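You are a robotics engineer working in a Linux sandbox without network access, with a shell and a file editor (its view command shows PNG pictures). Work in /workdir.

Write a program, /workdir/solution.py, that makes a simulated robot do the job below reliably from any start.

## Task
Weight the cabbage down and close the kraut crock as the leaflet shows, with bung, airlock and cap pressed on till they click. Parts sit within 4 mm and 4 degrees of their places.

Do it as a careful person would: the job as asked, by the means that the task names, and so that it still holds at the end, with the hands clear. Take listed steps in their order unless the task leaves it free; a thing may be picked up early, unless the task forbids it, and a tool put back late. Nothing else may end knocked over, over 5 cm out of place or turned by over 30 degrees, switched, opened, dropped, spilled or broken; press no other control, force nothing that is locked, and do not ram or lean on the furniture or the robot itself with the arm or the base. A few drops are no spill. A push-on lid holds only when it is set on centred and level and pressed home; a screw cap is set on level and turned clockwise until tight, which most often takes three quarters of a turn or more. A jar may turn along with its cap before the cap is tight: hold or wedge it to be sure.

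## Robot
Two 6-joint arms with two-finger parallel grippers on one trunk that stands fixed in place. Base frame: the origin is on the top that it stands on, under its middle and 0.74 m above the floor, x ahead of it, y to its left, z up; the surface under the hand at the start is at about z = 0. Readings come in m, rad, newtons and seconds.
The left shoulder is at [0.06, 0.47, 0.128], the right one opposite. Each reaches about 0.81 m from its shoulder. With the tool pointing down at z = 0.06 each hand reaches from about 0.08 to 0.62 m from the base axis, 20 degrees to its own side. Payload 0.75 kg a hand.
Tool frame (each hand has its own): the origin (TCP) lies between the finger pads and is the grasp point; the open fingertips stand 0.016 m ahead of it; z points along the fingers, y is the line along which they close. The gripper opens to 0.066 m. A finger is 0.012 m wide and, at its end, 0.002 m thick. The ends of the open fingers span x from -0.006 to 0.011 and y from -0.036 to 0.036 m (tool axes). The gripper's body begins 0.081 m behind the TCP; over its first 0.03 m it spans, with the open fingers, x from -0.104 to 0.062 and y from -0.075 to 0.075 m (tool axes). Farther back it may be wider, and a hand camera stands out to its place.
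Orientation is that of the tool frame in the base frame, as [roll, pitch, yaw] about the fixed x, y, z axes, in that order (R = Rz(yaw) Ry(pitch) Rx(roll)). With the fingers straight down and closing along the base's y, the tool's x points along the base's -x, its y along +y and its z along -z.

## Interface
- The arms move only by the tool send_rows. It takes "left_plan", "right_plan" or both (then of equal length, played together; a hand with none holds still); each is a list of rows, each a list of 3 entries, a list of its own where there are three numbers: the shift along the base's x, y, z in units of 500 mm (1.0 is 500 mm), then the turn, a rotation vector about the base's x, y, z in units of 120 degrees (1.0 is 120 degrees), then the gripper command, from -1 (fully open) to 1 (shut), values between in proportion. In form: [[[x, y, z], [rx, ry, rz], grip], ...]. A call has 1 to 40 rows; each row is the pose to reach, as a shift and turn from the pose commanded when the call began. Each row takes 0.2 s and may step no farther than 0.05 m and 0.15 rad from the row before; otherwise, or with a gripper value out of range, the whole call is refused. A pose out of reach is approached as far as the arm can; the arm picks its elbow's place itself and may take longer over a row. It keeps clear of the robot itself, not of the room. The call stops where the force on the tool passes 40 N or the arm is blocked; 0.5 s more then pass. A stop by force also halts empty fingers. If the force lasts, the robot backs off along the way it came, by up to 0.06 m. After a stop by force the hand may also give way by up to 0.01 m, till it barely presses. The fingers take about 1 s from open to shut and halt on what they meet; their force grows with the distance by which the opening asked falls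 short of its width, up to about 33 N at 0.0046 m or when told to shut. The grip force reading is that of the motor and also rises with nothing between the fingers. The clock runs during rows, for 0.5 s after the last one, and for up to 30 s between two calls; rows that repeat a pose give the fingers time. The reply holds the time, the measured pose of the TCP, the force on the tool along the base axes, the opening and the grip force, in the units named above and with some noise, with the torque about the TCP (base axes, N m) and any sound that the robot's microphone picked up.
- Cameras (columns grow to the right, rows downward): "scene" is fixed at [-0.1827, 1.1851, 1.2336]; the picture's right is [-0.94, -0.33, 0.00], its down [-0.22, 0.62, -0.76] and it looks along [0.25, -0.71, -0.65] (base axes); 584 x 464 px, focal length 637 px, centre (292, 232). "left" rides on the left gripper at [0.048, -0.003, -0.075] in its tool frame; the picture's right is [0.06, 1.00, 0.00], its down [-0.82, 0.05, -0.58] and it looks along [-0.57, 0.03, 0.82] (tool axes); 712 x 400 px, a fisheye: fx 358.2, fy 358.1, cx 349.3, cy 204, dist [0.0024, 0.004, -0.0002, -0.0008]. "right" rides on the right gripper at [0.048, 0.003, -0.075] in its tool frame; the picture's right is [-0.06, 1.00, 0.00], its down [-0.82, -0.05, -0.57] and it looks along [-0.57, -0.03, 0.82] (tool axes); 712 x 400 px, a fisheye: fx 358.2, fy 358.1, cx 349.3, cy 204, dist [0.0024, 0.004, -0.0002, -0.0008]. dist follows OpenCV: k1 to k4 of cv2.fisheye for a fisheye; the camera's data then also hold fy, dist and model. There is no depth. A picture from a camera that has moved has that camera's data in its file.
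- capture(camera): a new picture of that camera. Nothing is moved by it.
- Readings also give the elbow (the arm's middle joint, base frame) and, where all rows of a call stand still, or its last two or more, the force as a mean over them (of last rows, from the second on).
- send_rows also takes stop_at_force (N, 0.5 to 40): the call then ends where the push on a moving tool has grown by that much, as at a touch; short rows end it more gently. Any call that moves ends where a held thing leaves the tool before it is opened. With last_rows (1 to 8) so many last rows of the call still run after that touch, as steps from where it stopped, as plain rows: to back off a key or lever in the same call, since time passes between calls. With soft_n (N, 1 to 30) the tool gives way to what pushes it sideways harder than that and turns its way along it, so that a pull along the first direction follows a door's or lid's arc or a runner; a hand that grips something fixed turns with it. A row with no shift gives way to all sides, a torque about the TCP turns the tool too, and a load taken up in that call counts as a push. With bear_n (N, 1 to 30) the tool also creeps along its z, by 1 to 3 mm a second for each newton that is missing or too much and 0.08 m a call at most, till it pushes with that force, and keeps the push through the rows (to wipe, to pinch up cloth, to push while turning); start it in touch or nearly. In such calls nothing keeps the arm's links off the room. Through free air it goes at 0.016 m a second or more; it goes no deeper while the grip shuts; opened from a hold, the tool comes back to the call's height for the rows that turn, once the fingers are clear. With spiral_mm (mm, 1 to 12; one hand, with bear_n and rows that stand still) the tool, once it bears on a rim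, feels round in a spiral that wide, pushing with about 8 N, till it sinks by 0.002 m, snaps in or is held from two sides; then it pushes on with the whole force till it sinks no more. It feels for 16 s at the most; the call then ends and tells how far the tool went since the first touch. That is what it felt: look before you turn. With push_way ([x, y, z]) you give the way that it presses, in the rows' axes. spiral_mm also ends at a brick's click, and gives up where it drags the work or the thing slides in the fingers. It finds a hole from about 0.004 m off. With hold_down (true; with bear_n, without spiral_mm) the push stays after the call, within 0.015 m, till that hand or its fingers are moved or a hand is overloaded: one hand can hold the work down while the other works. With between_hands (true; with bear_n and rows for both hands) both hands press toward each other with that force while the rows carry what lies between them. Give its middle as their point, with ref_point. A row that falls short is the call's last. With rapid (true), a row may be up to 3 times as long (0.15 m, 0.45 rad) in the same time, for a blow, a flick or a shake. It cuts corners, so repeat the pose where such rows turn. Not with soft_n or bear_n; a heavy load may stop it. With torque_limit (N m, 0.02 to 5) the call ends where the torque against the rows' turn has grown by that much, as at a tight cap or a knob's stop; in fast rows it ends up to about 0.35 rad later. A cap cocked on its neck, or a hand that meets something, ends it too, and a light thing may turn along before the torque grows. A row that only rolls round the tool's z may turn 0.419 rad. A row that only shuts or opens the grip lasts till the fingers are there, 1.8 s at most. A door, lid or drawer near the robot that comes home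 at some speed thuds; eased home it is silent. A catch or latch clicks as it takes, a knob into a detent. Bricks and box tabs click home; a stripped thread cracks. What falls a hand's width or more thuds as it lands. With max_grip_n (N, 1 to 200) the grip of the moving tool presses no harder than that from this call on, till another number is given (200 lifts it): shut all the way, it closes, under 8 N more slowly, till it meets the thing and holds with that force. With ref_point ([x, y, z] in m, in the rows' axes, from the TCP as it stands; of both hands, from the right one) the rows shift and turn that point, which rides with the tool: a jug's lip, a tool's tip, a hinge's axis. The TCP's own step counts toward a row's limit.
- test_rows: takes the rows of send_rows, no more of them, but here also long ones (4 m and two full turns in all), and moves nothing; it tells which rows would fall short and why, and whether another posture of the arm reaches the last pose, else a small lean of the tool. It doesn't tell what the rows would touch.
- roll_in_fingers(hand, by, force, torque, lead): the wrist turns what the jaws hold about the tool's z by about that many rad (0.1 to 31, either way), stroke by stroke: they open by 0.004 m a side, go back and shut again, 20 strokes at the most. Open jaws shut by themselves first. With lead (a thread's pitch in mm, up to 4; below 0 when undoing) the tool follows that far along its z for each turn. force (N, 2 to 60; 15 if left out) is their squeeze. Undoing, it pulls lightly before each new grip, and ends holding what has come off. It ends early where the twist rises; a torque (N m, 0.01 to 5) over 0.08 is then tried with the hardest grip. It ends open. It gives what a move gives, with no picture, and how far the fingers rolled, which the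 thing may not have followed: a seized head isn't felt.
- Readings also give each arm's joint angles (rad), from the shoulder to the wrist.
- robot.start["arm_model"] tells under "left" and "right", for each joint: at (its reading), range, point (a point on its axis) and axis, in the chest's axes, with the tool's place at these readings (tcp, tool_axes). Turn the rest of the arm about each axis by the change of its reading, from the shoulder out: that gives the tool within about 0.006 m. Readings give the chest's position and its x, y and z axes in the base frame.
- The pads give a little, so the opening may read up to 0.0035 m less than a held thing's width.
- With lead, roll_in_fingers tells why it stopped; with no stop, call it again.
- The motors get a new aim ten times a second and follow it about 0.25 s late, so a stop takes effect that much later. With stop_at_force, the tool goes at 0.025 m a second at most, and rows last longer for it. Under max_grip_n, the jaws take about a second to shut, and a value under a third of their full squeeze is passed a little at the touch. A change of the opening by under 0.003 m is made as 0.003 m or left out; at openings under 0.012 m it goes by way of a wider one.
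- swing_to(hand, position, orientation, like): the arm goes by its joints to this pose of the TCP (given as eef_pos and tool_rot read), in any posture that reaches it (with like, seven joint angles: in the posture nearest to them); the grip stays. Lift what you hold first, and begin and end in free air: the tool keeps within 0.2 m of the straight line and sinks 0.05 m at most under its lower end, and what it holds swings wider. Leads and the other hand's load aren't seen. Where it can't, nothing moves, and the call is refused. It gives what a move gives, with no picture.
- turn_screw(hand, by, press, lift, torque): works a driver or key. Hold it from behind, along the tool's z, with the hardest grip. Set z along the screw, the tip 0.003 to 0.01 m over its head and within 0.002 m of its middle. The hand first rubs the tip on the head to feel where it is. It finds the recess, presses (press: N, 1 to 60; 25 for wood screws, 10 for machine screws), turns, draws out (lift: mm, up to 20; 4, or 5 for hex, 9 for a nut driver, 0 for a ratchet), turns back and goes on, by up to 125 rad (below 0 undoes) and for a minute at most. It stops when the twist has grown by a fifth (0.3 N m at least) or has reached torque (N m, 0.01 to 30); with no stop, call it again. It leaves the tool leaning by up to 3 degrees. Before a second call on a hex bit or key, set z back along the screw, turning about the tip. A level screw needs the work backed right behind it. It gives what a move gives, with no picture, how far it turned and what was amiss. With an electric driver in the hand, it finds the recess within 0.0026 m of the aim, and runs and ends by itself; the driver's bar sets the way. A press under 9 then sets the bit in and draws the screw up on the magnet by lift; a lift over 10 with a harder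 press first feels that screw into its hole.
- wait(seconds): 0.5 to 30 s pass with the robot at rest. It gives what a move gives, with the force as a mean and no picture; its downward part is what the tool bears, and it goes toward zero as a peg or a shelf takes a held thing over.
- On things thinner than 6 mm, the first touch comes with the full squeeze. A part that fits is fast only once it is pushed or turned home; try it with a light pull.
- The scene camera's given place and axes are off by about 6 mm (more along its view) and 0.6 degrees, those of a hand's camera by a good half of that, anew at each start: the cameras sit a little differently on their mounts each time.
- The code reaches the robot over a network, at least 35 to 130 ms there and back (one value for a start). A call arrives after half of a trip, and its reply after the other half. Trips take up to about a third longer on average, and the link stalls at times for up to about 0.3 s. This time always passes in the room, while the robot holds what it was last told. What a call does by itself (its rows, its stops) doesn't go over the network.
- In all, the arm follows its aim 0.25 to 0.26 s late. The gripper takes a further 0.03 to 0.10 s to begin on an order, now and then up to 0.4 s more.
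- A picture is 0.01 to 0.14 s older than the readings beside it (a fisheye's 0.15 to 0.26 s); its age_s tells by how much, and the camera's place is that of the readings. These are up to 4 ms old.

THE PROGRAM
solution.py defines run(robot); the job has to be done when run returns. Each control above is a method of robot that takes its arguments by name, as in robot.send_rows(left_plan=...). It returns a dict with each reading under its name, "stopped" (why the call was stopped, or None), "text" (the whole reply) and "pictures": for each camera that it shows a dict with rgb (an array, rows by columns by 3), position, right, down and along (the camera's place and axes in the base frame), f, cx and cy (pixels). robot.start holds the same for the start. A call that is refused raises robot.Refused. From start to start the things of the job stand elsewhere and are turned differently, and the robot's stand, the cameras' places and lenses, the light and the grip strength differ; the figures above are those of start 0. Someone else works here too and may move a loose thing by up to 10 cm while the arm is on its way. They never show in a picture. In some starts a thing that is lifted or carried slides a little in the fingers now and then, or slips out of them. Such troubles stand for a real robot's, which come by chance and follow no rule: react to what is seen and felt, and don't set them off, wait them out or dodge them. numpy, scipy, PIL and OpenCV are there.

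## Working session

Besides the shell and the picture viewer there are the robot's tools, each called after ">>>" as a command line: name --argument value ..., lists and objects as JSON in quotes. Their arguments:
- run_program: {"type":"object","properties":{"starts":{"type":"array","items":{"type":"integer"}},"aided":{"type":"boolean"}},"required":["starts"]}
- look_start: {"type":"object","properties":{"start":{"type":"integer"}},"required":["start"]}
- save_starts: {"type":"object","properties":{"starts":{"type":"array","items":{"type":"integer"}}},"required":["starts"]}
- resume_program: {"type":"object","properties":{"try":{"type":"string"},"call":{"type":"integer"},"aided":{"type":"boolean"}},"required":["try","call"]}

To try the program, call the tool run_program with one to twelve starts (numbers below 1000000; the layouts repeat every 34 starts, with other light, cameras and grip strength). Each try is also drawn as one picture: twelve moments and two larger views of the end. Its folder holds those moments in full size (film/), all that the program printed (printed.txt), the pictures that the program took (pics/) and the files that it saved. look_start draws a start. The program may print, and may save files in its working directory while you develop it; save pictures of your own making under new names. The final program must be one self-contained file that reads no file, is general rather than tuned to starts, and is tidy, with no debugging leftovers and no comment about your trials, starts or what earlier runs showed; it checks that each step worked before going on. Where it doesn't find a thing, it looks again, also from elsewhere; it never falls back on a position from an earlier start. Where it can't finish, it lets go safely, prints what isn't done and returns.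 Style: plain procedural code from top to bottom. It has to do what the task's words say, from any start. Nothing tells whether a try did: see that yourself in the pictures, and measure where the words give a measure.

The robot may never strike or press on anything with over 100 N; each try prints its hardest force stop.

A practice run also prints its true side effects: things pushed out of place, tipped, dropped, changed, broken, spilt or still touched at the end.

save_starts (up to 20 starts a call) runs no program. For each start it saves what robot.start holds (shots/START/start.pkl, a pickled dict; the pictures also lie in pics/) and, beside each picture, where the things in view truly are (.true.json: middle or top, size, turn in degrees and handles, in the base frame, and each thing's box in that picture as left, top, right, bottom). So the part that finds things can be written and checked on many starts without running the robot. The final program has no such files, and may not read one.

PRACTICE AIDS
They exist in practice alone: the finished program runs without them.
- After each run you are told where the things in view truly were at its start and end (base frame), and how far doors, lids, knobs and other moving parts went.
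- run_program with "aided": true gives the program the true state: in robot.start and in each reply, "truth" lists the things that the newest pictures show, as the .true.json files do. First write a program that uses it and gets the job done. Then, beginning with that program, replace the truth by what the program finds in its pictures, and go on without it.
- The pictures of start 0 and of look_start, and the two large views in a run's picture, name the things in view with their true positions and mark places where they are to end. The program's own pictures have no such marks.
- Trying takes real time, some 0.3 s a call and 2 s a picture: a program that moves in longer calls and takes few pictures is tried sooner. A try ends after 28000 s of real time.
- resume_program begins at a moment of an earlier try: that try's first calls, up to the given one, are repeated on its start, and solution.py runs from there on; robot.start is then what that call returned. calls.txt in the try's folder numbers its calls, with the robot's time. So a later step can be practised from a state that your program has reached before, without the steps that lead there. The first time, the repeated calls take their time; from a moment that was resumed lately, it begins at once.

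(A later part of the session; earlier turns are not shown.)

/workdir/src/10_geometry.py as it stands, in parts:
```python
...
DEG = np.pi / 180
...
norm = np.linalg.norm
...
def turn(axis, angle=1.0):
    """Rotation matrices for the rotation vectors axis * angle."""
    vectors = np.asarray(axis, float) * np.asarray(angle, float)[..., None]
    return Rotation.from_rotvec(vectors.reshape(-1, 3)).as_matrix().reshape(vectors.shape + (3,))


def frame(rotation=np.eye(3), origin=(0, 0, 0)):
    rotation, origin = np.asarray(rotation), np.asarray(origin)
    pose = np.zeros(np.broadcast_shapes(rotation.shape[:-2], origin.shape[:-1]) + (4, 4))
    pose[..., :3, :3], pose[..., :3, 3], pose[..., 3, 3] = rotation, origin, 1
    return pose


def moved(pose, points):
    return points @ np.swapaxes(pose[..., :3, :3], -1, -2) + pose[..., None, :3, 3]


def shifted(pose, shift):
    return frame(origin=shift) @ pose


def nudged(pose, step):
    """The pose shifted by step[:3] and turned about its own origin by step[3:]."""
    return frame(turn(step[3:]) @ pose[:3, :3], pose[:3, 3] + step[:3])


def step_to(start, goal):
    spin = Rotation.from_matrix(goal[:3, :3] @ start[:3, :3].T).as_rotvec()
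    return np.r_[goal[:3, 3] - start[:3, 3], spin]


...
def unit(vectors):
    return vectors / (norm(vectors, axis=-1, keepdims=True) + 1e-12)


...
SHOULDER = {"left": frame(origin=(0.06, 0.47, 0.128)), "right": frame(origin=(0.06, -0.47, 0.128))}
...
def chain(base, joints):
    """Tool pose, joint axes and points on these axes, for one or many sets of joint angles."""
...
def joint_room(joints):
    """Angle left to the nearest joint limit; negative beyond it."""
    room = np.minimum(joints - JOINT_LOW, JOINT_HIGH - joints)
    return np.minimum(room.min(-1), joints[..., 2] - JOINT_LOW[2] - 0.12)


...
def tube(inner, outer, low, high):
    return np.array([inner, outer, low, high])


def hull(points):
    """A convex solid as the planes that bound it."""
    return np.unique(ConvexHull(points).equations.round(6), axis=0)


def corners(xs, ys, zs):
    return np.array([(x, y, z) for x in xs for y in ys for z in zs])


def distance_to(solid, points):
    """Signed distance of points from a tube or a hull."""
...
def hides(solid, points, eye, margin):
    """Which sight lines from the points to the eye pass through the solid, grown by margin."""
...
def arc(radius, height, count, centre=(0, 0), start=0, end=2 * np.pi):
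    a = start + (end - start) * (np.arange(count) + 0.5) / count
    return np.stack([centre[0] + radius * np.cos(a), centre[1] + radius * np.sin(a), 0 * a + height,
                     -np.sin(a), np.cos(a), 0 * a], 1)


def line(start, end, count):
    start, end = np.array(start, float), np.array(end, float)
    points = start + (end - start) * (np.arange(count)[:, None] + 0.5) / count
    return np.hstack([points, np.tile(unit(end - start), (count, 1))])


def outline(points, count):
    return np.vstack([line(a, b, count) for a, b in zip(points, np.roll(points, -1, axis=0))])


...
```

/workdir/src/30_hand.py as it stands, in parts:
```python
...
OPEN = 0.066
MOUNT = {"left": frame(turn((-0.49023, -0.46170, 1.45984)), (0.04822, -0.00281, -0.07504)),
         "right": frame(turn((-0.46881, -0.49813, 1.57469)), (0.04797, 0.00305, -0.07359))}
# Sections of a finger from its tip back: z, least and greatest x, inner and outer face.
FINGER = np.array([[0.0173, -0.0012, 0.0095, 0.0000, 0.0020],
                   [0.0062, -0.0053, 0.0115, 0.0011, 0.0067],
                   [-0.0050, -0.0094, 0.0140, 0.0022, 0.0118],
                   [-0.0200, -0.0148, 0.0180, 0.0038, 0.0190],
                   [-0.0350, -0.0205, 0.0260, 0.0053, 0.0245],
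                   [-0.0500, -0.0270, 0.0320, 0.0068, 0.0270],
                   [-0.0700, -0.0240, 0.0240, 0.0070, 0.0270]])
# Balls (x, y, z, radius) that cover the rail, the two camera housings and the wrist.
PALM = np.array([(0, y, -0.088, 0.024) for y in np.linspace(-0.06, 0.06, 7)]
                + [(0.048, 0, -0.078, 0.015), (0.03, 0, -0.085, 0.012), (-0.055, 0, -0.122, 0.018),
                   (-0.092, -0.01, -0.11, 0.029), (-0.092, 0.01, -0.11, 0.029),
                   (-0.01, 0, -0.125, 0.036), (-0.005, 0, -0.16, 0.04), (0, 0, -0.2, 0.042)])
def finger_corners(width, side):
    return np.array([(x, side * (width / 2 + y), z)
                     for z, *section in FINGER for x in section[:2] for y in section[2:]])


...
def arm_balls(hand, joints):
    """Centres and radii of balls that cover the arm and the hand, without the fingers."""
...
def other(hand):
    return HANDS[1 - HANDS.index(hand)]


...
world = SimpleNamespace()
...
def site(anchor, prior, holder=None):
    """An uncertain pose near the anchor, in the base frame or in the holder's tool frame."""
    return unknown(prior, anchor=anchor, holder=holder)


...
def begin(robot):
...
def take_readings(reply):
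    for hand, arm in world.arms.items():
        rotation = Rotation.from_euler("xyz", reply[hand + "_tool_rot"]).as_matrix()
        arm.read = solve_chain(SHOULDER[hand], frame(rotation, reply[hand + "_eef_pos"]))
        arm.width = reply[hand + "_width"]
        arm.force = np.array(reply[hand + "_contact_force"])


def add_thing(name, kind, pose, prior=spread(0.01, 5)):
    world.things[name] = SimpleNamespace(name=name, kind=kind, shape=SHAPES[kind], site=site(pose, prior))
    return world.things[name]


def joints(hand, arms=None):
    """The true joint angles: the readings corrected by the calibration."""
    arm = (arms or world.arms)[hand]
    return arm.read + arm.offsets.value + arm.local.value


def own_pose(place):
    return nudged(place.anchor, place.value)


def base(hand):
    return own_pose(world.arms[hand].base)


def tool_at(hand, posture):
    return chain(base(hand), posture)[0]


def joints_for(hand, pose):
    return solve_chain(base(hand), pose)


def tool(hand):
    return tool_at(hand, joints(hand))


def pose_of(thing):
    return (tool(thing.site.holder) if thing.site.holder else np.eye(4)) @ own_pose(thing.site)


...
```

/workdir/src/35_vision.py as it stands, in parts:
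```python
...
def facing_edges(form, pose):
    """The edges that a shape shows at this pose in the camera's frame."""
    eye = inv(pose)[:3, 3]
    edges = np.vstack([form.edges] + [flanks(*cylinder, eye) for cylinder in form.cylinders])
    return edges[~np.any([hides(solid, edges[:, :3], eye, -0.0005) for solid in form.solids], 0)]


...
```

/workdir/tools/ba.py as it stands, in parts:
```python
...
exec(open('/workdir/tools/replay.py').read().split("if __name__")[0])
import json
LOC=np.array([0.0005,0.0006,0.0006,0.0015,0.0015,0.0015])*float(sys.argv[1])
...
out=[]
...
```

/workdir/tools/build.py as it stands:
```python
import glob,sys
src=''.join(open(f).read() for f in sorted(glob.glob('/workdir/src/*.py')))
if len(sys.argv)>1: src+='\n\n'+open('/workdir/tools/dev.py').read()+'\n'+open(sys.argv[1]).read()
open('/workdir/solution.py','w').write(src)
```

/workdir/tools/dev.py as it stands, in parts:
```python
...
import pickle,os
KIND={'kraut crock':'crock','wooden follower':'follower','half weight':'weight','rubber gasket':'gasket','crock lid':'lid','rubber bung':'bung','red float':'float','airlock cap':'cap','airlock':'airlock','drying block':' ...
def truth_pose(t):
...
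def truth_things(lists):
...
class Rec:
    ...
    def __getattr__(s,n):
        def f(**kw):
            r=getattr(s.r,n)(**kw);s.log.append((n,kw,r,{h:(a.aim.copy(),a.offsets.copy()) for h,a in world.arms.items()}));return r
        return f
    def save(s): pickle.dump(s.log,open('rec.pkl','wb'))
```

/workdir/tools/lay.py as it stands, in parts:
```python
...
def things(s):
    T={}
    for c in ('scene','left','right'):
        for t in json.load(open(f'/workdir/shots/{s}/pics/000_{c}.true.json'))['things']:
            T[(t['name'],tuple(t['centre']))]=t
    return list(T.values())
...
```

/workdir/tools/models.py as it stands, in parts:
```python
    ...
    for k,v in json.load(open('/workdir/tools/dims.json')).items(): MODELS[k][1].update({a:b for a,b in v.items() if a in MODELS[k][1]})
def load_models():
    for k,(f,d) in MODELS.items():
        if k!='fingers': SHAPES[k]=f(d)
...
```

```bash
cd /workdir; cat > src/40_motion.py <<'E'


# ---------------------------------------------------------------- clearance

def room_around(points, radii=0, skip=()):
    """Distance of balls from the table and from every thing that is not in a hand."""
    room = points[..., 2].copy()
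    for thing in world.things.values():
        if not thing.site.holder and not any(thing is skipped for skipped in skip):
            pose = pose_of(thing)
            local = (points - pose[:3, 3]) @ pose[:3, :3]
            near = np.sum(local ** 2, -1) < (thing.shape.extent + 0.09) ** 2
            for solid in thing.shape.solids:
                room[near] = np.minimum(room[near], distance_to(solid, local[near]))
    return room - radii


def finger_points(width):
    return np.vstack([finger_corners(width, 1), finger_corners(width, -1)])


def arm_room(hand, postures, skip=()):
    """Room around the arm and the palm: from things, from its own upper arm and from the other arm."""
    centres, radii = arm_balls(hand, postures)
    palm, upper_arm = centres[..., :len(PALM), None, :], centres[..., None, len(PALM):len(PALM) + 6, :]
    own = (norm(palm - upper_arm, axis=-1) - PALM[:, 3:]).min((-1, -2)) - 0.04
    return np.minimum(room_around(centres[..., np.r_[:len(PALM), len(PALM) + 3:len(radii)], :],
                                  radii[np.r_[:len(PALM), len(PALM) + 3:len(radii)]], skip).min(-1), own)


def room_between_arms(hand, postures, other_posture):
    def balls(side, posture):
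        centres, radii = arm_balls(side, posture)
        tips = moved(tool_at(side, posture), corners((0,), (-0.03, 0.03), (0, -0.04)))
        return np.concatenate([centres, tips], -2), np.r_[radii, 0.02, 0.032, 0.02, 0.032]

    (mine, radii), (theirs, _) = balls(hand, postures), balls(other(hand), other_posture)
    return (norm(mine[..., None, :] - theirs, axis=-1) - radii[:, None] - radii).min((-1, -2))


def rooms(hand, postures):
    """Room around the arm, the fingers and the load, and from the other arm, per posture."""
    arm, tools = world.arms[hand], tool_at(hand, postures)
    load = moved(own_pose(arm.load.site), arm.load.shape.skin) if arm.load else np.zeros((1, 3))
    return np.stack([arm_room(hand, postures), room_around(moved(tools, finger_points(arm.width))).min(-1),
                     room_around(moved(tools, load)).min(-1),
                     room_between_arms(hand, postures, joints(other(hand))) - 0.015], -1)


# ---------------------------------------------------------------- moving

# Per joint: the lag that friction causes, the sag per metre of lever, and the give per newton metre.
PLAY = np.array([0.0025, 0.008, 0.004, 0.0015, 0.0025, 0.001])
SAG = np.array([0, 0.04, 0.025, 0.085, 0.04, 0])
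GIVE = np.array([0.002, 0.002, 0.002, 0.01, 0.005, 0.02])


class Trouble(Exception):
    """A step that did not work out."""


def lever(hand, read, along):
    """How far a point on the tool's axis rises with each joint."""
    tool_pose, axes, points = chain(SHOULDER[hand], read)
    return np.cross(axes, tool_pose[:3, 3] + along * tool_pose[:3, 2] - points)[:, 2]


def send(hand, aims, **options):
    """Play joint aims, one to a row; gives the last reply."""
    arm, aims = world.arms[hand], list(aims)
    while aims:
        start, rows = chain(SHOULDER[hand], arm.aim)[0], []
        while aims and len(rows) < 40 and (not rows or norm(rows[-1][1]) < 1.3):
            arm.aim = aims.pop(0)
            step = step_to(start, chain(SHOULDER[hand], arm.aim)[0])
            rows.append([(step[:3] / 0.5).tolist(), (step[3:] / (120 * DEG)).tolist(), 1 - 2 * arm.opening / OPEN])
        reply = world.robot.send_rows(**{hand + "_plan": rows}, **options)
        take_readings(reply)
        if reply["stopped"] or "out of reach" in reply["text"]:
            resume(hand)
            raise Trouble(f"the {hand} arm was stopped: {reply['stopped'] or 'out of reach'}")
    return reply


def resume(hand):
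    """Command the arm to where it stands, so that its aim is known again."""
    arm = world.arms[hand]
    arm.aim, arm.lead, arm.bias = arm.read + SAG * lever(hand, arm.read, -0.1), np.zeros(6), np.zeros(6)
    pose = chain(SHOULDER[hand], arm.aim)[0]
    take_readings(world.robot.swing_to(hand=hand, position=pose[:3, 3].tolist(),
                                       orientation=Rotation.from_matrix(pose[:3, :3]).as_euler("xyz").tolist()))


def follow(hand, postures, learn=0.7, **options):
    """Move through true postures, aiming beyond them by what sag and friction take."""
    arm, aims, last = world.arms[hand], [], joints(hand)
    error = last - arm.read
    for posture in postures:
        arm.lead = np.clip(arm.lead + 6 * (posture - last), -PLAY, PLAY)
        aims.append(posture - error + SAG * lever(hand, posture - error, -0.1) + arm.lead + arm.bias)
        last = posture
    reply = send(hand, aims + aims[-1:], **options)
    arm.bias = np.clip(arm.bias + learn * (last - joints(hand)), -0.03, 0.03)
    return reply


def eased(count):
    share = np.arange(1, count + 1)[:, None] / count
    return share ** 2 * (3 - 2 * share)


def row_count(steps, pace):
    return int(1.5 * max(norm(steps[..., :3], axis=-1).max() / pace, norm(steps[..., 3:], axis=-1).max() / 0.125)) + 1


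def glide(hand, goal, pace=0.012, **options):
    """Move the tool in a straight line; pace is in metres a row."""
    start = tool(hand)
    step = step_to(start, goal)
    postures = joints_for(hand, np.array([nudged(start, part) for part in step * eased(row_count(step, pace))]))
    if joint_room(postures).min() < min(joint_room(joints(hand)), 0) - 0.1:
        raise Trouble(f"the {hand} arm can't go straight there")
    return follow(hand, postures, **options)


def settle(hand, goal, tolerance=0.0008):
    """Bring the tool to rest at the goal."""
    for _ in range(6):
        miss = step_to(tool(hand), goal)
        if norm(miss[:3]) < tolerance and norm(miss[3:]) < 10 * tolerance:
            break
        glide(hand, goal)


def leg_is_free(hand, start, end):
    """A joint move is free if it keeps a good distance, or near its ends at least theirs."""
    count = int(np.abs((end - start) * (0.6, 0.6, 0.5, 0.25, 0.25, 0.12)).sum() / 0.012) + 3
    postures = np.linspace(start, end, count)
    room, tips = rooms(hand, postures), tool_at(hand, postures)[:, :3, 3]
    needed = [room[k] - 0.003 + 0.15 * norm(tips - tips[k], axis=1)[:, None] for k in (0, -1)]
    return bool(np.all(room > np.minimum(np.minimum(*needed), 0.025)))


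def route(hand, goal):
    """Corners of a free joint path from the present posture to the goal."""
    start = joints(hand)
    if leg_is_free(hand, start, goal):
        return [start, goal]

    def exits(posture):
        pose = tool_at(hand, posture)
        inward = unit((base(hand)[:3, 3] - pose[:3, 3]) * (1, 1, 0))
        shifts = [up * Z + back * inward for up in (0.04, 0.1, 0.17, 0.25) for back in (0, 0.06, 0.13, -0.06)]
        found = [joints_for(hand, shifted(pose, shift)) for shift in shifts]
        found += [posture + (0, -a, b, 0, 0, 0) for a in (0.2, 0.45, 0.7) for b in (-0.3, 0, 0.3)]
        return [posture] + [q for q in found if joint_room(q) > -0.05 and leg_is_free(hand, posture, q)]

    firsts, lasts = exits(start), exits(goal)
    paths = sorted(([start, a, b, goal] for a in firsts for b in lasts),
                   key=lambda path: norm(np.diff(path, axis=0)[:, :3], axis=1).sum())
    for path in paths:
        if leg_is_free(hand, path[1], path[2]):
            return [q for k, q in enumerate(path) if k == 0 or norm(q - path[k - 1]) > 1e-6]
    raise Trouble(f"the {hand} arm finds no free way")


def sweep(hand, path):
    """Move along a joint path, easing in and out at each corner."""
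    postures = []
    for start, end in zip(path, path[1:]):
        poses = tool_at(hand, np.linspace(start, end, 9))
        steps = np.array([step_to(a, b) for a, b in zip(poses, poses[1:])]) * 8
        postures += list(start + (end - start) * eased(row_count(steps, 0.025 if world.arms[hand].load else 0.038)))
    return follow(hand, postures + postures[-1:], learn=0.5)


def travel(hand, goal):
    return sweep(hand, route(hand, goal))


def grip(hand, opening, **options):
    """Set the fingers' opening and give them time to get there."""
    arm = world.arms[hand]
    arm.opening = opening
    return send(hand, [arm.aim] * 4, **options)


def viewpoints(hand, target, distance, elevation, azimuth, roll, off_axis):
    """Tool poses whose camera sees the target from the given sides, off_axis from the tool's z."""
    sight_line = turn(Z, azimuth) @ turn(Y, np.pi / 2 + np.asarray(elevation)) @ turn(Z, roll)
    rotation = sight_line @ turn(Y, off_axis)
    eye = target - sight_line[..., 2] * np.asarray(distance)[..., None]
    return frame(rotation, eye - rotation @ MOUNT[hand][:3, 3])
E
cat > src/20_things.py <<'E'


# ---------------------------------------------------------------- what the things look like

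def shape(solids, rings=(), cylinders=(), edges=(), **more):
    """Solids give occlusion and clearance; rings, cylinders' flanks and edges are what a picture shows."""
    edges = np.vstack([arc(radius, height, int(14 + 800 * radius)) for radius, height in rings] + list(edges))
    return SimpleNamespace(solids=solids, edges=edges, cylinders=cylinders, skin=edges[::3, :3],
                           extent=norm(edges[:, :3], axis=1).max(), **more)


def block(points):
    return shape([hull(points)], edges=[outline(points, 3)])


def follower_shape():
    holes = [arc(0.0023, 0.007, 6, radius * turn(Z, k * 2 * np.pi / count)[:2, 0])
             for count, radius in ((12, 0.044), (6, 0.025)) for k in range(count)]
    return shape([tube(0, 0.058, 0, 0.007), tube(0, 0.0078, 0, 0.043)],
                 [(0.0573, 0.0072), (0.058, 0.0006), (0.006, 0.043)], [(0.0078, 0.010, 0.039)], holes)


def weight_shape():
    edges = [outline([(-0.0172, 0.0279, 0.0327), (0.0172, 0.0279, 0.0327),
                      (0.0172, 0.039, 0.0327), (-0.0172, 0.039, 0.0327)], 6)]
    for z in (0.0014, 0.0179):
        edges += [arc(0.0573, z, 36, start=0.045, end=np.pi - 0.045), arc(0.0109, z, 8, start=0.24, end=np.pi - 0.24)]
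        edges += [line((side * 0.0109, 0.0026, z), (side * 0.0572, 0.0026, z), 10) for side in (1, -1)]
    rim = 0.0573 * turn(Z, np.linspace(0.045, np.pi - 0.045, 19))[..., 0]
    return shape([hull(np.vstack([rim, rim + 0.0179 * Z])), hull(corners((-0.0172, 0.0172), (0.0279, 0.039), (0, 0.0327)))],
                 edges=edges)


def fingers_shape(width):
    edges = []
    for side in (1, -1):
        near, far, back, outer, outer_back = (
            (x, side * (width / 2 + y), z) for x, y, z in ((0.0095, 0, 0.0161), (-0.0016, 0, 0.0163), (-0.016, 0.0034, -0.03),
                                                           (0.0108, 0.0053, 0.0056), (0.0162, 0.0154, -0.02)))
        edges += [line(near, far, 8)[1:-1], line(far, back, 16)[1:], line(outer, outer_back, 16)[1:]]
    return shape([], edges=edges)


SHAPES = {
    "crock": shape([tube(0, 0.0702, 0.003, 0.0667), tube(0.0625, 0.0702, 0.003, 0.1218),
                    tube(0.0625, 0.078, 0.1158, 0.1218), tube(0.075, 0.078, 0.1158, 0.1315)],
                   [(0.078, 0.131), (0.075, 0.1317), (0.0625, 0.1218), (0.0625, 0.0667), (0.0779, 0.1158)]
                   + [(0.0702, z) for z in (0.0215, 0.025, 0.0953, 0.0988)], [(0.0702, 0.01, 0.11)]),
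    "follower": follower_shape(),
    "weight": weight_shape(),
    "gasket": shape([tube(0.0632, 0.0725, 0, 0.0038)], [(r, z) for r in (0.0632, 0.0725) for z in (0, 0.0038)]),
    "lid": shape([tube(0.0121, 0.0718, 0.0063, 0.0126), tube(0.0121, 0.0205, 0.002, 0.0365)],
                 [(0.072, 0.0126), (0.0718, 0.0063), (0.0206, 0.036), (0.0141, 0.0365), (0.0121, 0.0073)],
                 [(0.0205, 0.017, 0.033)]),
    "bung": shape([tube(0.0067, 0.0159, 0.014, 0.0278), tube(0.0067, 0.0117, 0, 0.0278)],
                  [(0.0159, 0.0278), (0.0159, 0.014), (0.0067, 0.0278), (0.0104, 0)],
                  [(0.0159, 0.015, 0.027), (0.0117, 0.004, 0.012)]),
    "airlock": shape([tube(0, 0.0175, 0.027, 0.082), tube(0, 0.0046, 0.002, 0.082)],
                     [(0.0175, 0.082), (0.0177, 0.027), (0.0035, 0), (0.0175, 0.0512), (0.0175, 0.0531)],
                     [(0.0175, 0.03, 0.08), (0.0046, 0.006, 0.024)]),
    "float": shape([tube(0, 0.0109, 0, 0.0328)], [(0.0101, 0.0328), (0.0109, 0)], [(0.0109, 0.002, 0.03)]),
    "cap": shape([tube(0, 0.0209, 0, 0.012)], [(0.021, 0.012), (0.0209, 0)], [(0.0209, 0.002, 0.01)]),
    "block": block(corners((-0.06, 0.06), (-0.03, 0.03), (0, 0.03))),
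    "rest": block(corners((-0.08, 0.08), (-0.044, 0.044), (0, 0.016))),
    "salt box": block(corners((-0.069, 0.069), (-0.059, 0.059), (0, 0.11))),
    "tamper": shape([tube(0, 0.04, 0, 0.11), tube(0, 0.022, 0, 0.253)], [(0.04, 0), (0.022, 0.253)]),
    "cabbage": shape([tube(0, 0.078, 0, 0.137)], [(0.078, 0.137)]),
    "leaflet": block(np.vstack([corners((-0.21, 0.21), (-0.097, 0.097), (0,)), corners((-0.21, 0.21), (0.03, 0.06), (0.265,))])),
    "trunk": shape([tube(0, 0.05, 0, 0.12), hull(np.vstack([corners((-0.03, 0.03), (-0.03, 0.03), (0.1,)),
                                                            corners((-0.2, -0.1), (-0.03, 0.03), (0.6,))]))], [(0.2, 0.6)]),
    "arm base": shape([tube(0, 0.115, 0, 0.025), tube(0, 0.09, 0, 0.15)], [(0.09, 0.15)]),
}
E
python - <<'E'
s=open('/workdir/src/30_hand.py').read()
s=s.replace('''FINGER = np.array([[0.0173, -0.0012, 0.0095, 0.0000, 0.0020],
                   [0.0062, -0.0053, 0.0115, 0.0011, 0.0067],
                   [-0.0050, -0.0094, 0.0140, 0.0022, 0.0118],
                   [-0.0200, -0.0148, 0.0180, 0.0038, 0.0190],''','''FINGER = np.array([[0.0163, -0.0016, 0.0095, 0.0000, 0.0020],
                   [0.0110, -0.0034, 0.0104, 0.0004, 0.0039],
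                   [0.0056, -0.0053, 0.0113, 0.0008, 0.0058],
                   [-0.0050, -0.0090, 0.0135, 0.0016, 0.0105],
                   [-0.0125, -0.0115, 0.0152, 0.0022, 0.0137],
                   [-0.0200, -0.0140, 0.0170, 0.0027, 0.0170],''')
s=s.replace("[-0.0350, -0.0205, 0.0260, 0.0053, 0.0245]","[-0.0350, -0.0195, 0.0250, 0.0038, 0.0235]").replace("0.0320, 0.0068,","0.0320, 0.0050,").replace("0.0240, 0.0070,","0.0240, 0.0060,")
open('/workdir/src/30_hand.py','w').write(s)
s=open('/workdir/src/35_vision.py').read()
s=s.replace('''    return edges[~np.any([hides(solid, edges[:, :3], eye, -0.0005) for solid in form.solids], 0)]''','''    for solid in form.solids:
        edges = edges[~hides(solid, edges[:, :3], eye, -0.0005)]
    return edges''')
open('/workdir/src/35_vision.py','w').write(s)
s=open('/workdir/tools/dev.py').read()
s=s.replace("'leaflet':'leaflet'}","'leaflet':'leaflet','ring rest':'rest'}").replace("{h:(a.aim.copy(),a.offsets.copy()) for h,a in world.arms.items()}","{h:(getattr(a,'aim',None),a.offsets.value.copy()) for h,a in world.arms.items()}")
open('/workdir/tools/dev.py','w').write(s)
E
sed -i 's/^load_models()$//' tools/models.py; sed -i 's/^import json$/import json;load_models()/' tools/ba.py
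cat > exp/press.py <<'E'
def run(robot):
    robot=Rec(robot);begin(robot)
    try:
        h='right';arm=world.arms[h];resume(h);grip(h,0)
        for n,(k,T) in truth_things([robot.start['truth']]).items(): add_thing(n,k,T)
        for k,T in enumerate([frame(turn(Z,-0.3)@turn(Y,np.pi),(0.33,-0.47,0.06)),frame(turn(Z,0.9)@turn(Y,np.pi-0.5),(0.52,-0.17,0.06)),frame(turn(Z,-0.9)@turn(Y,np.pi-0.5),(0.36,-0.4,0.06))]):
            travel(h,joints_for(h,T));print('travel',(step_to(tool(h),T)*1e3).round(1))
            for _ in range(4): glide(h,T);print('  settle',(step_to(tool(h),T)*1e3).round(1))
            for d in ((0.002,0,0),(0,0.002,0),(0,0,-0.002),(0,0,0.01),(0,0,-0.015)):
                T=shifted(T,d)
                for _ in range(2): glide(h,T);print('  step',d,(step_to(tool(h),T)*1e3).round(1))
            n=0
            for z in np.arange(0.0,0.1,0.003):
                G=shifted(T,-Z*z)
                try: glide(h,G,learn=0) if 0 else follow(h,[joints_for(h,G)]*2,learn=0)
                except Trouble as e: print(e,robot.log[-2][2]['text'][:600]);break
                if step_to(G,tool(h))[2]>0.002:
                    print('   P',round(z,3),(step_to(G,tool(h))*1e3).round(1),arm.force,((arm.aim-arm.read-SAG*lever(h,arm.read,-0.1)-arm.bias)*1e3).round(1),lever(h,arm.read,0.016).round(2))
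                    if k<2 and norm(arm.force)>28: break
            glide(h,shifted(T,Z*0.03));print('up',(step_to(tool(h),shifted(T,Z*0.03))*1e3).round(1))
    finally: robot.save()
np.set_printoptions(suppress=True,linewidth=170)
E
python tools/build.py exp/press.py
```

```text
(no output)
```

>>> run_program --starts '[6]' --aided true

```text
start 6: the program ran to its end; ended at 127 s after 96 calls; force stops 1, the hardest at 41 N; side effects: kraut salt was pushed out of place; picture: runs/011_start6/film.png
truly, at the start (base frame, m): kraut crock middle [0.277, 0.041, 0.066], turned -87.0 degrees; wooden follower middle [0.229, 0.218, 0.022], turned -87.0 degrees; half weight middle [0.325, 0.37, 0.017], turned -47.0 degrees; half weight middle [0.543, 0.406, 0.017], turned 101.0 degrees; rubber gasket middle [0.42, 0.205, 0.018], turned -90.0 degrees; crock lid middle [0.2, -0.165, 0.019], turned 155.0 degrees; red float middle [0.161, -0.363, 0.017], turned -1.0 degrees; rubber bung middle [0.242, -0.299, 0.014], turned 163.0 degrees; airlock middle [0.4, -0.014, 0.018], turned -135.0 degrees; airlock cap middle [0.461, -0.306, 0.007], turned 53.0 degrees; drying block middle [0.411, -0.117, 0.015], turned -87.0 degrees; ring rest middle [0.42, 0.205, 0.008], turned -90.0 degrees; leaflet middle [0.638, 0.076, 0.133], turned -91.0 degrees
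truly, at the end (base frame, m): kraut crock middle [0.277, 0.041, 0.066], turned -87.0 degrees; wooden follower middle [0.229, 0.218, 0.022], turned -87.0 degrees; half weight middle [0.325, 0.37, 0.017], turned -47.0 degrees; half weight middle [0.543, 0.406, 0.017], turned 101.0 degrees; rubber gasket middle [0.42, 0.205, 0.018], turned -90.0 degrees; crock lid middle [0.2, -0.165, 0.019], turned 155.0 degrees; rubber bung middle [0.242, -0.299, 0.014], turned 163.0 degrees; airlock middle [0.4, -0.014, 0.018], turned -135.0 degrees; airlock cap middle [0.402, -0.341, 0.007], turned 48.0 degrees; kraut tamper middle [0.48, -0.47, 0.127], turned -90.0 degrees; pickling salt box middle [0.269, -0.552, 0.055], turned -105.0 degrees; ring rest middle [0.42, 0.205, 0.008], turned -90.0 degrees; drying block middle [0.411, -0.117, 0.015], turned -87.0 degrees; leaflet middle [0.638, 0.076, 0.133], turned -91.0 degrees
  7.8   0.7 -11.3  -1.6] [ 0.   -0.56 -0.35  0.03 -0.08  0.  ]
   P 0.042 [ 1.7  0.5 11.5  9.3 -9.2 -0.2] [-4.5 -5.5 18.4] [  4.7  27.6   8.9   0.5 -14.8  -2.2] [ 0.   -0.56 -0.35  0.03 -0.08  0.  ]
   P 0.045 [  1.9   0.6  14.4  11.4 -13.   -3.2] [-7.6 -7.  20.8] [  4.1  34.    7.1   3.6 -13.9  -7.9] [ 0.   -0.56 -0.35  0.03 -0.09  0.  ]
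   P 0.048 [  2.8   1.1  17.3  14.2 -17.5  -2.1] [-10.8  -7.6  23.5] [  4.4  38.1   9.3   2.7 -15.2  -6.4] [ 0.   -0.56 -0.35  0.03 -0.09  0.  ]
   P 0.051 [  2.8   1.1  20.2  16.6 -19.4  -2.1] [-11.3 -10.6  29.3] [  4.8  44.3   8.3   2.  -17.7  -6.4] [ 0.   -0.56 -0.35  0.03 -0.09 -0.  ]
up [ 0.8  1.4  6.7  6.9 -7.3  2.7]
travel [-1.9 -1.6 -3.  -0.1  1.7 -2.2]
  settle [-1.   0.1 -0.8  2.3  3.6 -4.2]
  settle [ 0.4  0.1  0.1 -2.4 -0.1  4.8]
  settle [ 0.2  0.4  0.1 -1.1 -0.2  3.3]
  settle [ 0.3  0.3  0.5  0.1 -1.7  3.4]
  step (0.002, 0, 0) [ 1.   0.8 -0.1  6.7  1.3 -6.7]
  step (0.002, 0, 0) [-0.3 -0.5 -0.2  2.1  2.1 -1.6]
  step (0, 0.002, 0) [-0.3 -0.5 -0.4 -4.4 -4.1  2.9]
  step (0, 0.002, 0) [-0.9  0.1 -0.  -1.2  3.1 -3.1]
  step (0, 0, -0.002) [-0.2  0.1 -0.  -1.1 -0.2  2.3]
  step (0, 0, -0.002) [ 0.6 -0.2  0.2 -1.5 -3.   1.4]
  step (0, 0, 0.01) [ 1.  -0.1  1.2  3.2  0.8  3.4]
  step (0, 0, 0.01) [-0.3 -0.6 -0.  -0.1  1.7  1.8]
  step (0, 0, -0.015) [-1.   0.2 -1.9 -1.  -0.3  0.4]
  step (0, 0, -0.015) [-0.4  0.3 -0.5  4.   1.4 -3.6]
   P 0.042 [-0.1  0.8  4.4  0.1 -1.7  7.2] [-5.4  1.4 18.1] [ -0.4  22.4   5.2  -9.  -11.3  17. ] [ 0.   -0.3  -0.21 -0.07  0.04 -0.  ]
   P 0.045 [-0.2  0.8  7.1 -3.3 -5.5 10.7] [-11.6   3.   28.5] [ -8.3  30.9   4.3  -7.4 -18.   19.5] [ 0.   -0.3  -0.21 -0.07  0.04  0.  ]
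the right arm was stopped: stopped in row 3 (right hand): the force on the tool passed its limit at 41 N (the readings are from after the stop); the commanded pose is now the measured one time: 123.5
left_eef_pos: [0.3012, 0.1846, 0.2501]
left_tool_rot: [3.133, -0.007, 3.138]
left_contact_force: [0.0, -0.6, -0.7]
left_mean force: [-0.86, -0.61, 0.53]
left_torque: [0.01, 0.0, 0.03]
left_width: 0.0659
left_grasp_force: 0.1
left_joint angles: [0.869, 0.059, 0.0, 1.424, 0.0, 1.67, 0.864]
left_elbow: [0.11, 0.411, 0.424]
right_eef_pos: [0.3608, -0.3976, 0.0159]
right_tool_rot: [3.14, 0.511, 2.253]
right_contact_force: [-1.7, 0.4, 2.0]
right_mean force: [-15.05, 1.83, 35.51]
right_torque: [-0.19, 0.12, -0.18]
right_width: 0.0
right_grasp_force: 0.3
right_joint angles: [0.555, 0.099, 
up [ 0.6  0.6  0.9 -4.  -1.4  1.8]
```

```bash
cd /workdir; head -48 runs/011_start6/printed.txt | cut -c1-170
```

```text
travel [ -2.3  -6.1  -2.5  -7.5  11.7 -12.5]
  settle [-0.3 -2.9  0.6 -0.  -2.1 -3.4]
  settle [ 0.6 -0.1 -0.1  1.5 -0.5 -0.4]
  settle [ 0.6 -0.2 -0.1 -3.4  1.1  0.6]
  settle [ 0.2  0.7  0.3  0.9 -2.4  3.6]
  step (0.002, 0, 0) [ 1.3  1.   1.3 -0.6 -7.2  3.6]
  step (0.002, 0, 0) [ 1.   1.2  0.9  1.9 -5.8  3.6]
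  step (0, 0.002, 0) [ 0.3  3.2 -0.   0.9 -2.4  3.6]
  step (0, 0.002, 0) [-0.4  1.9 -0.1  2.1  1.4  2.6]
  step (0, 0, -0.002) [-1.5 -0.7 -1.4 -0.8  9.7 -4.4]
  step (0, 0, -0.002) [-0.9  0.4 -0.8  6.1  7.5  2.6]
  step (0, 0, 0.01) [ 1.1  0.   1.3 -0.3 -3.   2.6]
  step (0, 0, 0.01) [ 0.3 -0.1  0.2 -1.7 -3.6 -3.4]
  step (0, 0, -0.015) [-0.9 -0.3 -0.8 -2.8  3.  -3.4]
  step (0, 0, -0.015) [-0.8 -0.3 -0.2 -3.4  1.1 -3.4]
   P 0.021 [  1.6  -0.4   3.8  -3.   -4.3 -12.6] [-2.7  0.9 18.1] [ -0.5  15.5  11.9   5.6 -13.5 -17. ] [ 0.   -0.27 -0.23 -0.   -0.    0.  ]
   P 0.024 [  4.   -1.1   6.6  -6.3 -17.9 -12.6] [-3.   1.  23.5] [ -3.1  23.7  14.5  10.3 -10.5 -20. ] [ 0.   -0.28 -0.23 -0.   -0.    0.  ]
   P 0.027 [  4.1  -1.1   9.3  -4.2 -18.6 -12.6] [-8.   1.2 36.2] [ -1.6  30.9  17.9   7.5 -20.3 -16.6] [ 0.   -0.28 -0.23 -0.   -0.    0.  ]
up [ 1.5  0.7  2.   5.4 -4.8  7.6]
travel [ 0.6 -0.4 -3.4 -5.   3.3 -2.9]
  settle [-0.1 -0.4 -2.9 -2.8  6.2 -1.9]
  settle [-1.2 -0.2 -1.2  1.2  3.1 -1.9]
  settle [-0.4 -0.9 -0.5 -2.7 -1.8  0.7]
  settle [-0.5 -0.1 -0.3  0.6 -0.9 -0.8]
  step (0.002, 0, 0) [ 1.1  0.5  1.1  2.  -2.3  1.1]
  step (0.002, 0, 0) [ 0.8  0.3  0.9 -0.1 -1.7  3.6]
  step (0, 0.002, 0) [0.4 0.8 0.6 1.7 0.5 0.2]
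  step (0, 0.002, 0) [-0.6  0.  -0.5 -0.5  1.   1.7]
  step (0, 0, -0.002) [-1.2 -0.3 -2.1 -3.8  4.8  2.2]
  step (0, 0, -0.002) [ 0.7  0.1  0.9  1.2 -5.  -4.3]
  step (0, 0, 0.01) [  0.8   0.7   7.7   9.8 -11.8  -2.3]
  step (0, 0, 0.01) [ 0.7 -1.2  1.3 -4.4 -3.9 -0.8]
  step (0, 0, -0.015) [-1.7 -0.3 -8.  -4.3 10.7 -2.4]
  step (0, 0, -0.015) [ 0.2 -0.1  0.2 -0.1  6.3  4.1]
   P 0.006 [ 0.8  0.1  2.2  3.8 -4.8 -2.2] [0.5 0.4 4.5] [-1.9 11.7  3.7  0.   0.4 -1.1] [ 0.   -0.56 -0.36  0.03 -0.09 -0.  ]
   P 0.012 [ 0.4  0.2  2.3  2.8 -2.9 -4.7] [0.7 0.4 4.6] [-0.5 12.3  3.8  3.6 -1.4 -7.7] [ 0.   -0.56 -0.36  0.03 -0.09  0.  ]
   P 0.015 [ 1.1 -0.1  2.2  3.  -4.2 -1.2] [1.6 1.6 4.5] [-1.1 10.9  5.5  0.1 -1.9  0.2] [ 0.   -0.56 -0.36  0.03 -0.09  0.  ]
   P 0.024 [ 1.1 -0.   2.  -0.7 -5.7  1.9] [ 1.  -0.1  4. ] [ 2.7 10.3  6.6  5.4 -2.7 -0.9] [ 0.   -0.56 -0.36  0.03 -0.09  0.  ]
   P 0.027 [ 1.3  0.3  2.5  0.1 -6.3  1.9] [0.7 1.6 4.4] [ 2.5 10.6  7.7  5.2 -3.1 -1.2] [ 0.   -0.56 -0.36  0.03 -0.09 -0.  ]
   P 0.03 [ 0.8  0.2  2.2  1.2 -5.   2.9] [1.8 0.2 5.1] [ 3.  11.   5.7  1.2 -3.   2.8] [ 0.   -0.56 -0.35  0.03 -0.08 -0.  ]
   P 0.033 [ 0.9 -0.   2.8  0.4 -4.3  0.9] [-0.3 -2.1  7.7] [ 2.9 12.1  6.6  4.8 -5.  -2.3] [ 0.   -0.56 -0.35  0.03 -0.08  0.  ]
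   P 0.036 [ 1.3  0.4  5.7  4.3 -7.4  0.9] [-2.3 -2.5 10.4] [ 3.3 17.1  7.   1.8 -6.2 -0.5] [ 0.   -0.56 -0.35  0.03 -0.08  0.  ]
   P 0.039 [ 1.4  0.3  8.6  7.  -7.3 -0.2] [-3.8 -2.6 15.5] [  4.3  22.5   7.8   0.7 -11.3  -1.6] [ 0.   -0.56 -0.35  0.03 -0.08  0.  ]
   P 0.042 [ 1.7  0.5 11.5  9.3 -9.2 -0.2] [-4.5 -5.5 18.4] [  4.7  27.6   8.9   0.5 -14.8  -2.2] [ 0.   -0.56 -0.35  0.03 -0.08  0.  ]
   P 0.045 [  1.9   0.6  14.4  11.4 -13.   -3.2] [-7.6 -7.  20.8] [  4.1  34.    7.1   3.6 -13.9  -7.9] [ 0.   -0.56 -0.35  0.03 -0.09  0.  ]
   P 0.048 [  2.8   1.1  17.3  14.2 -17.5  -2.1] [-10.8  -7.6  23.5] [  4.4  38.1   9.3   2.7 -15.2  -6.4] [ 0.   -0.56 -0.35  0.03 -0.09  0.  ]
   P 0.051 [  2.8   1.1  20.2  16.6 -19.4  -2.1] [-11.3 -10.6  29.3] [  4.8  44.3   8.3   2.  -17.7  -6.4] [ 0.   -0.56 -0.35  0.03 -0.09 -0.  ]
up [ 0.8  1.4  6.7  6.9 -7.3  2.7]
```

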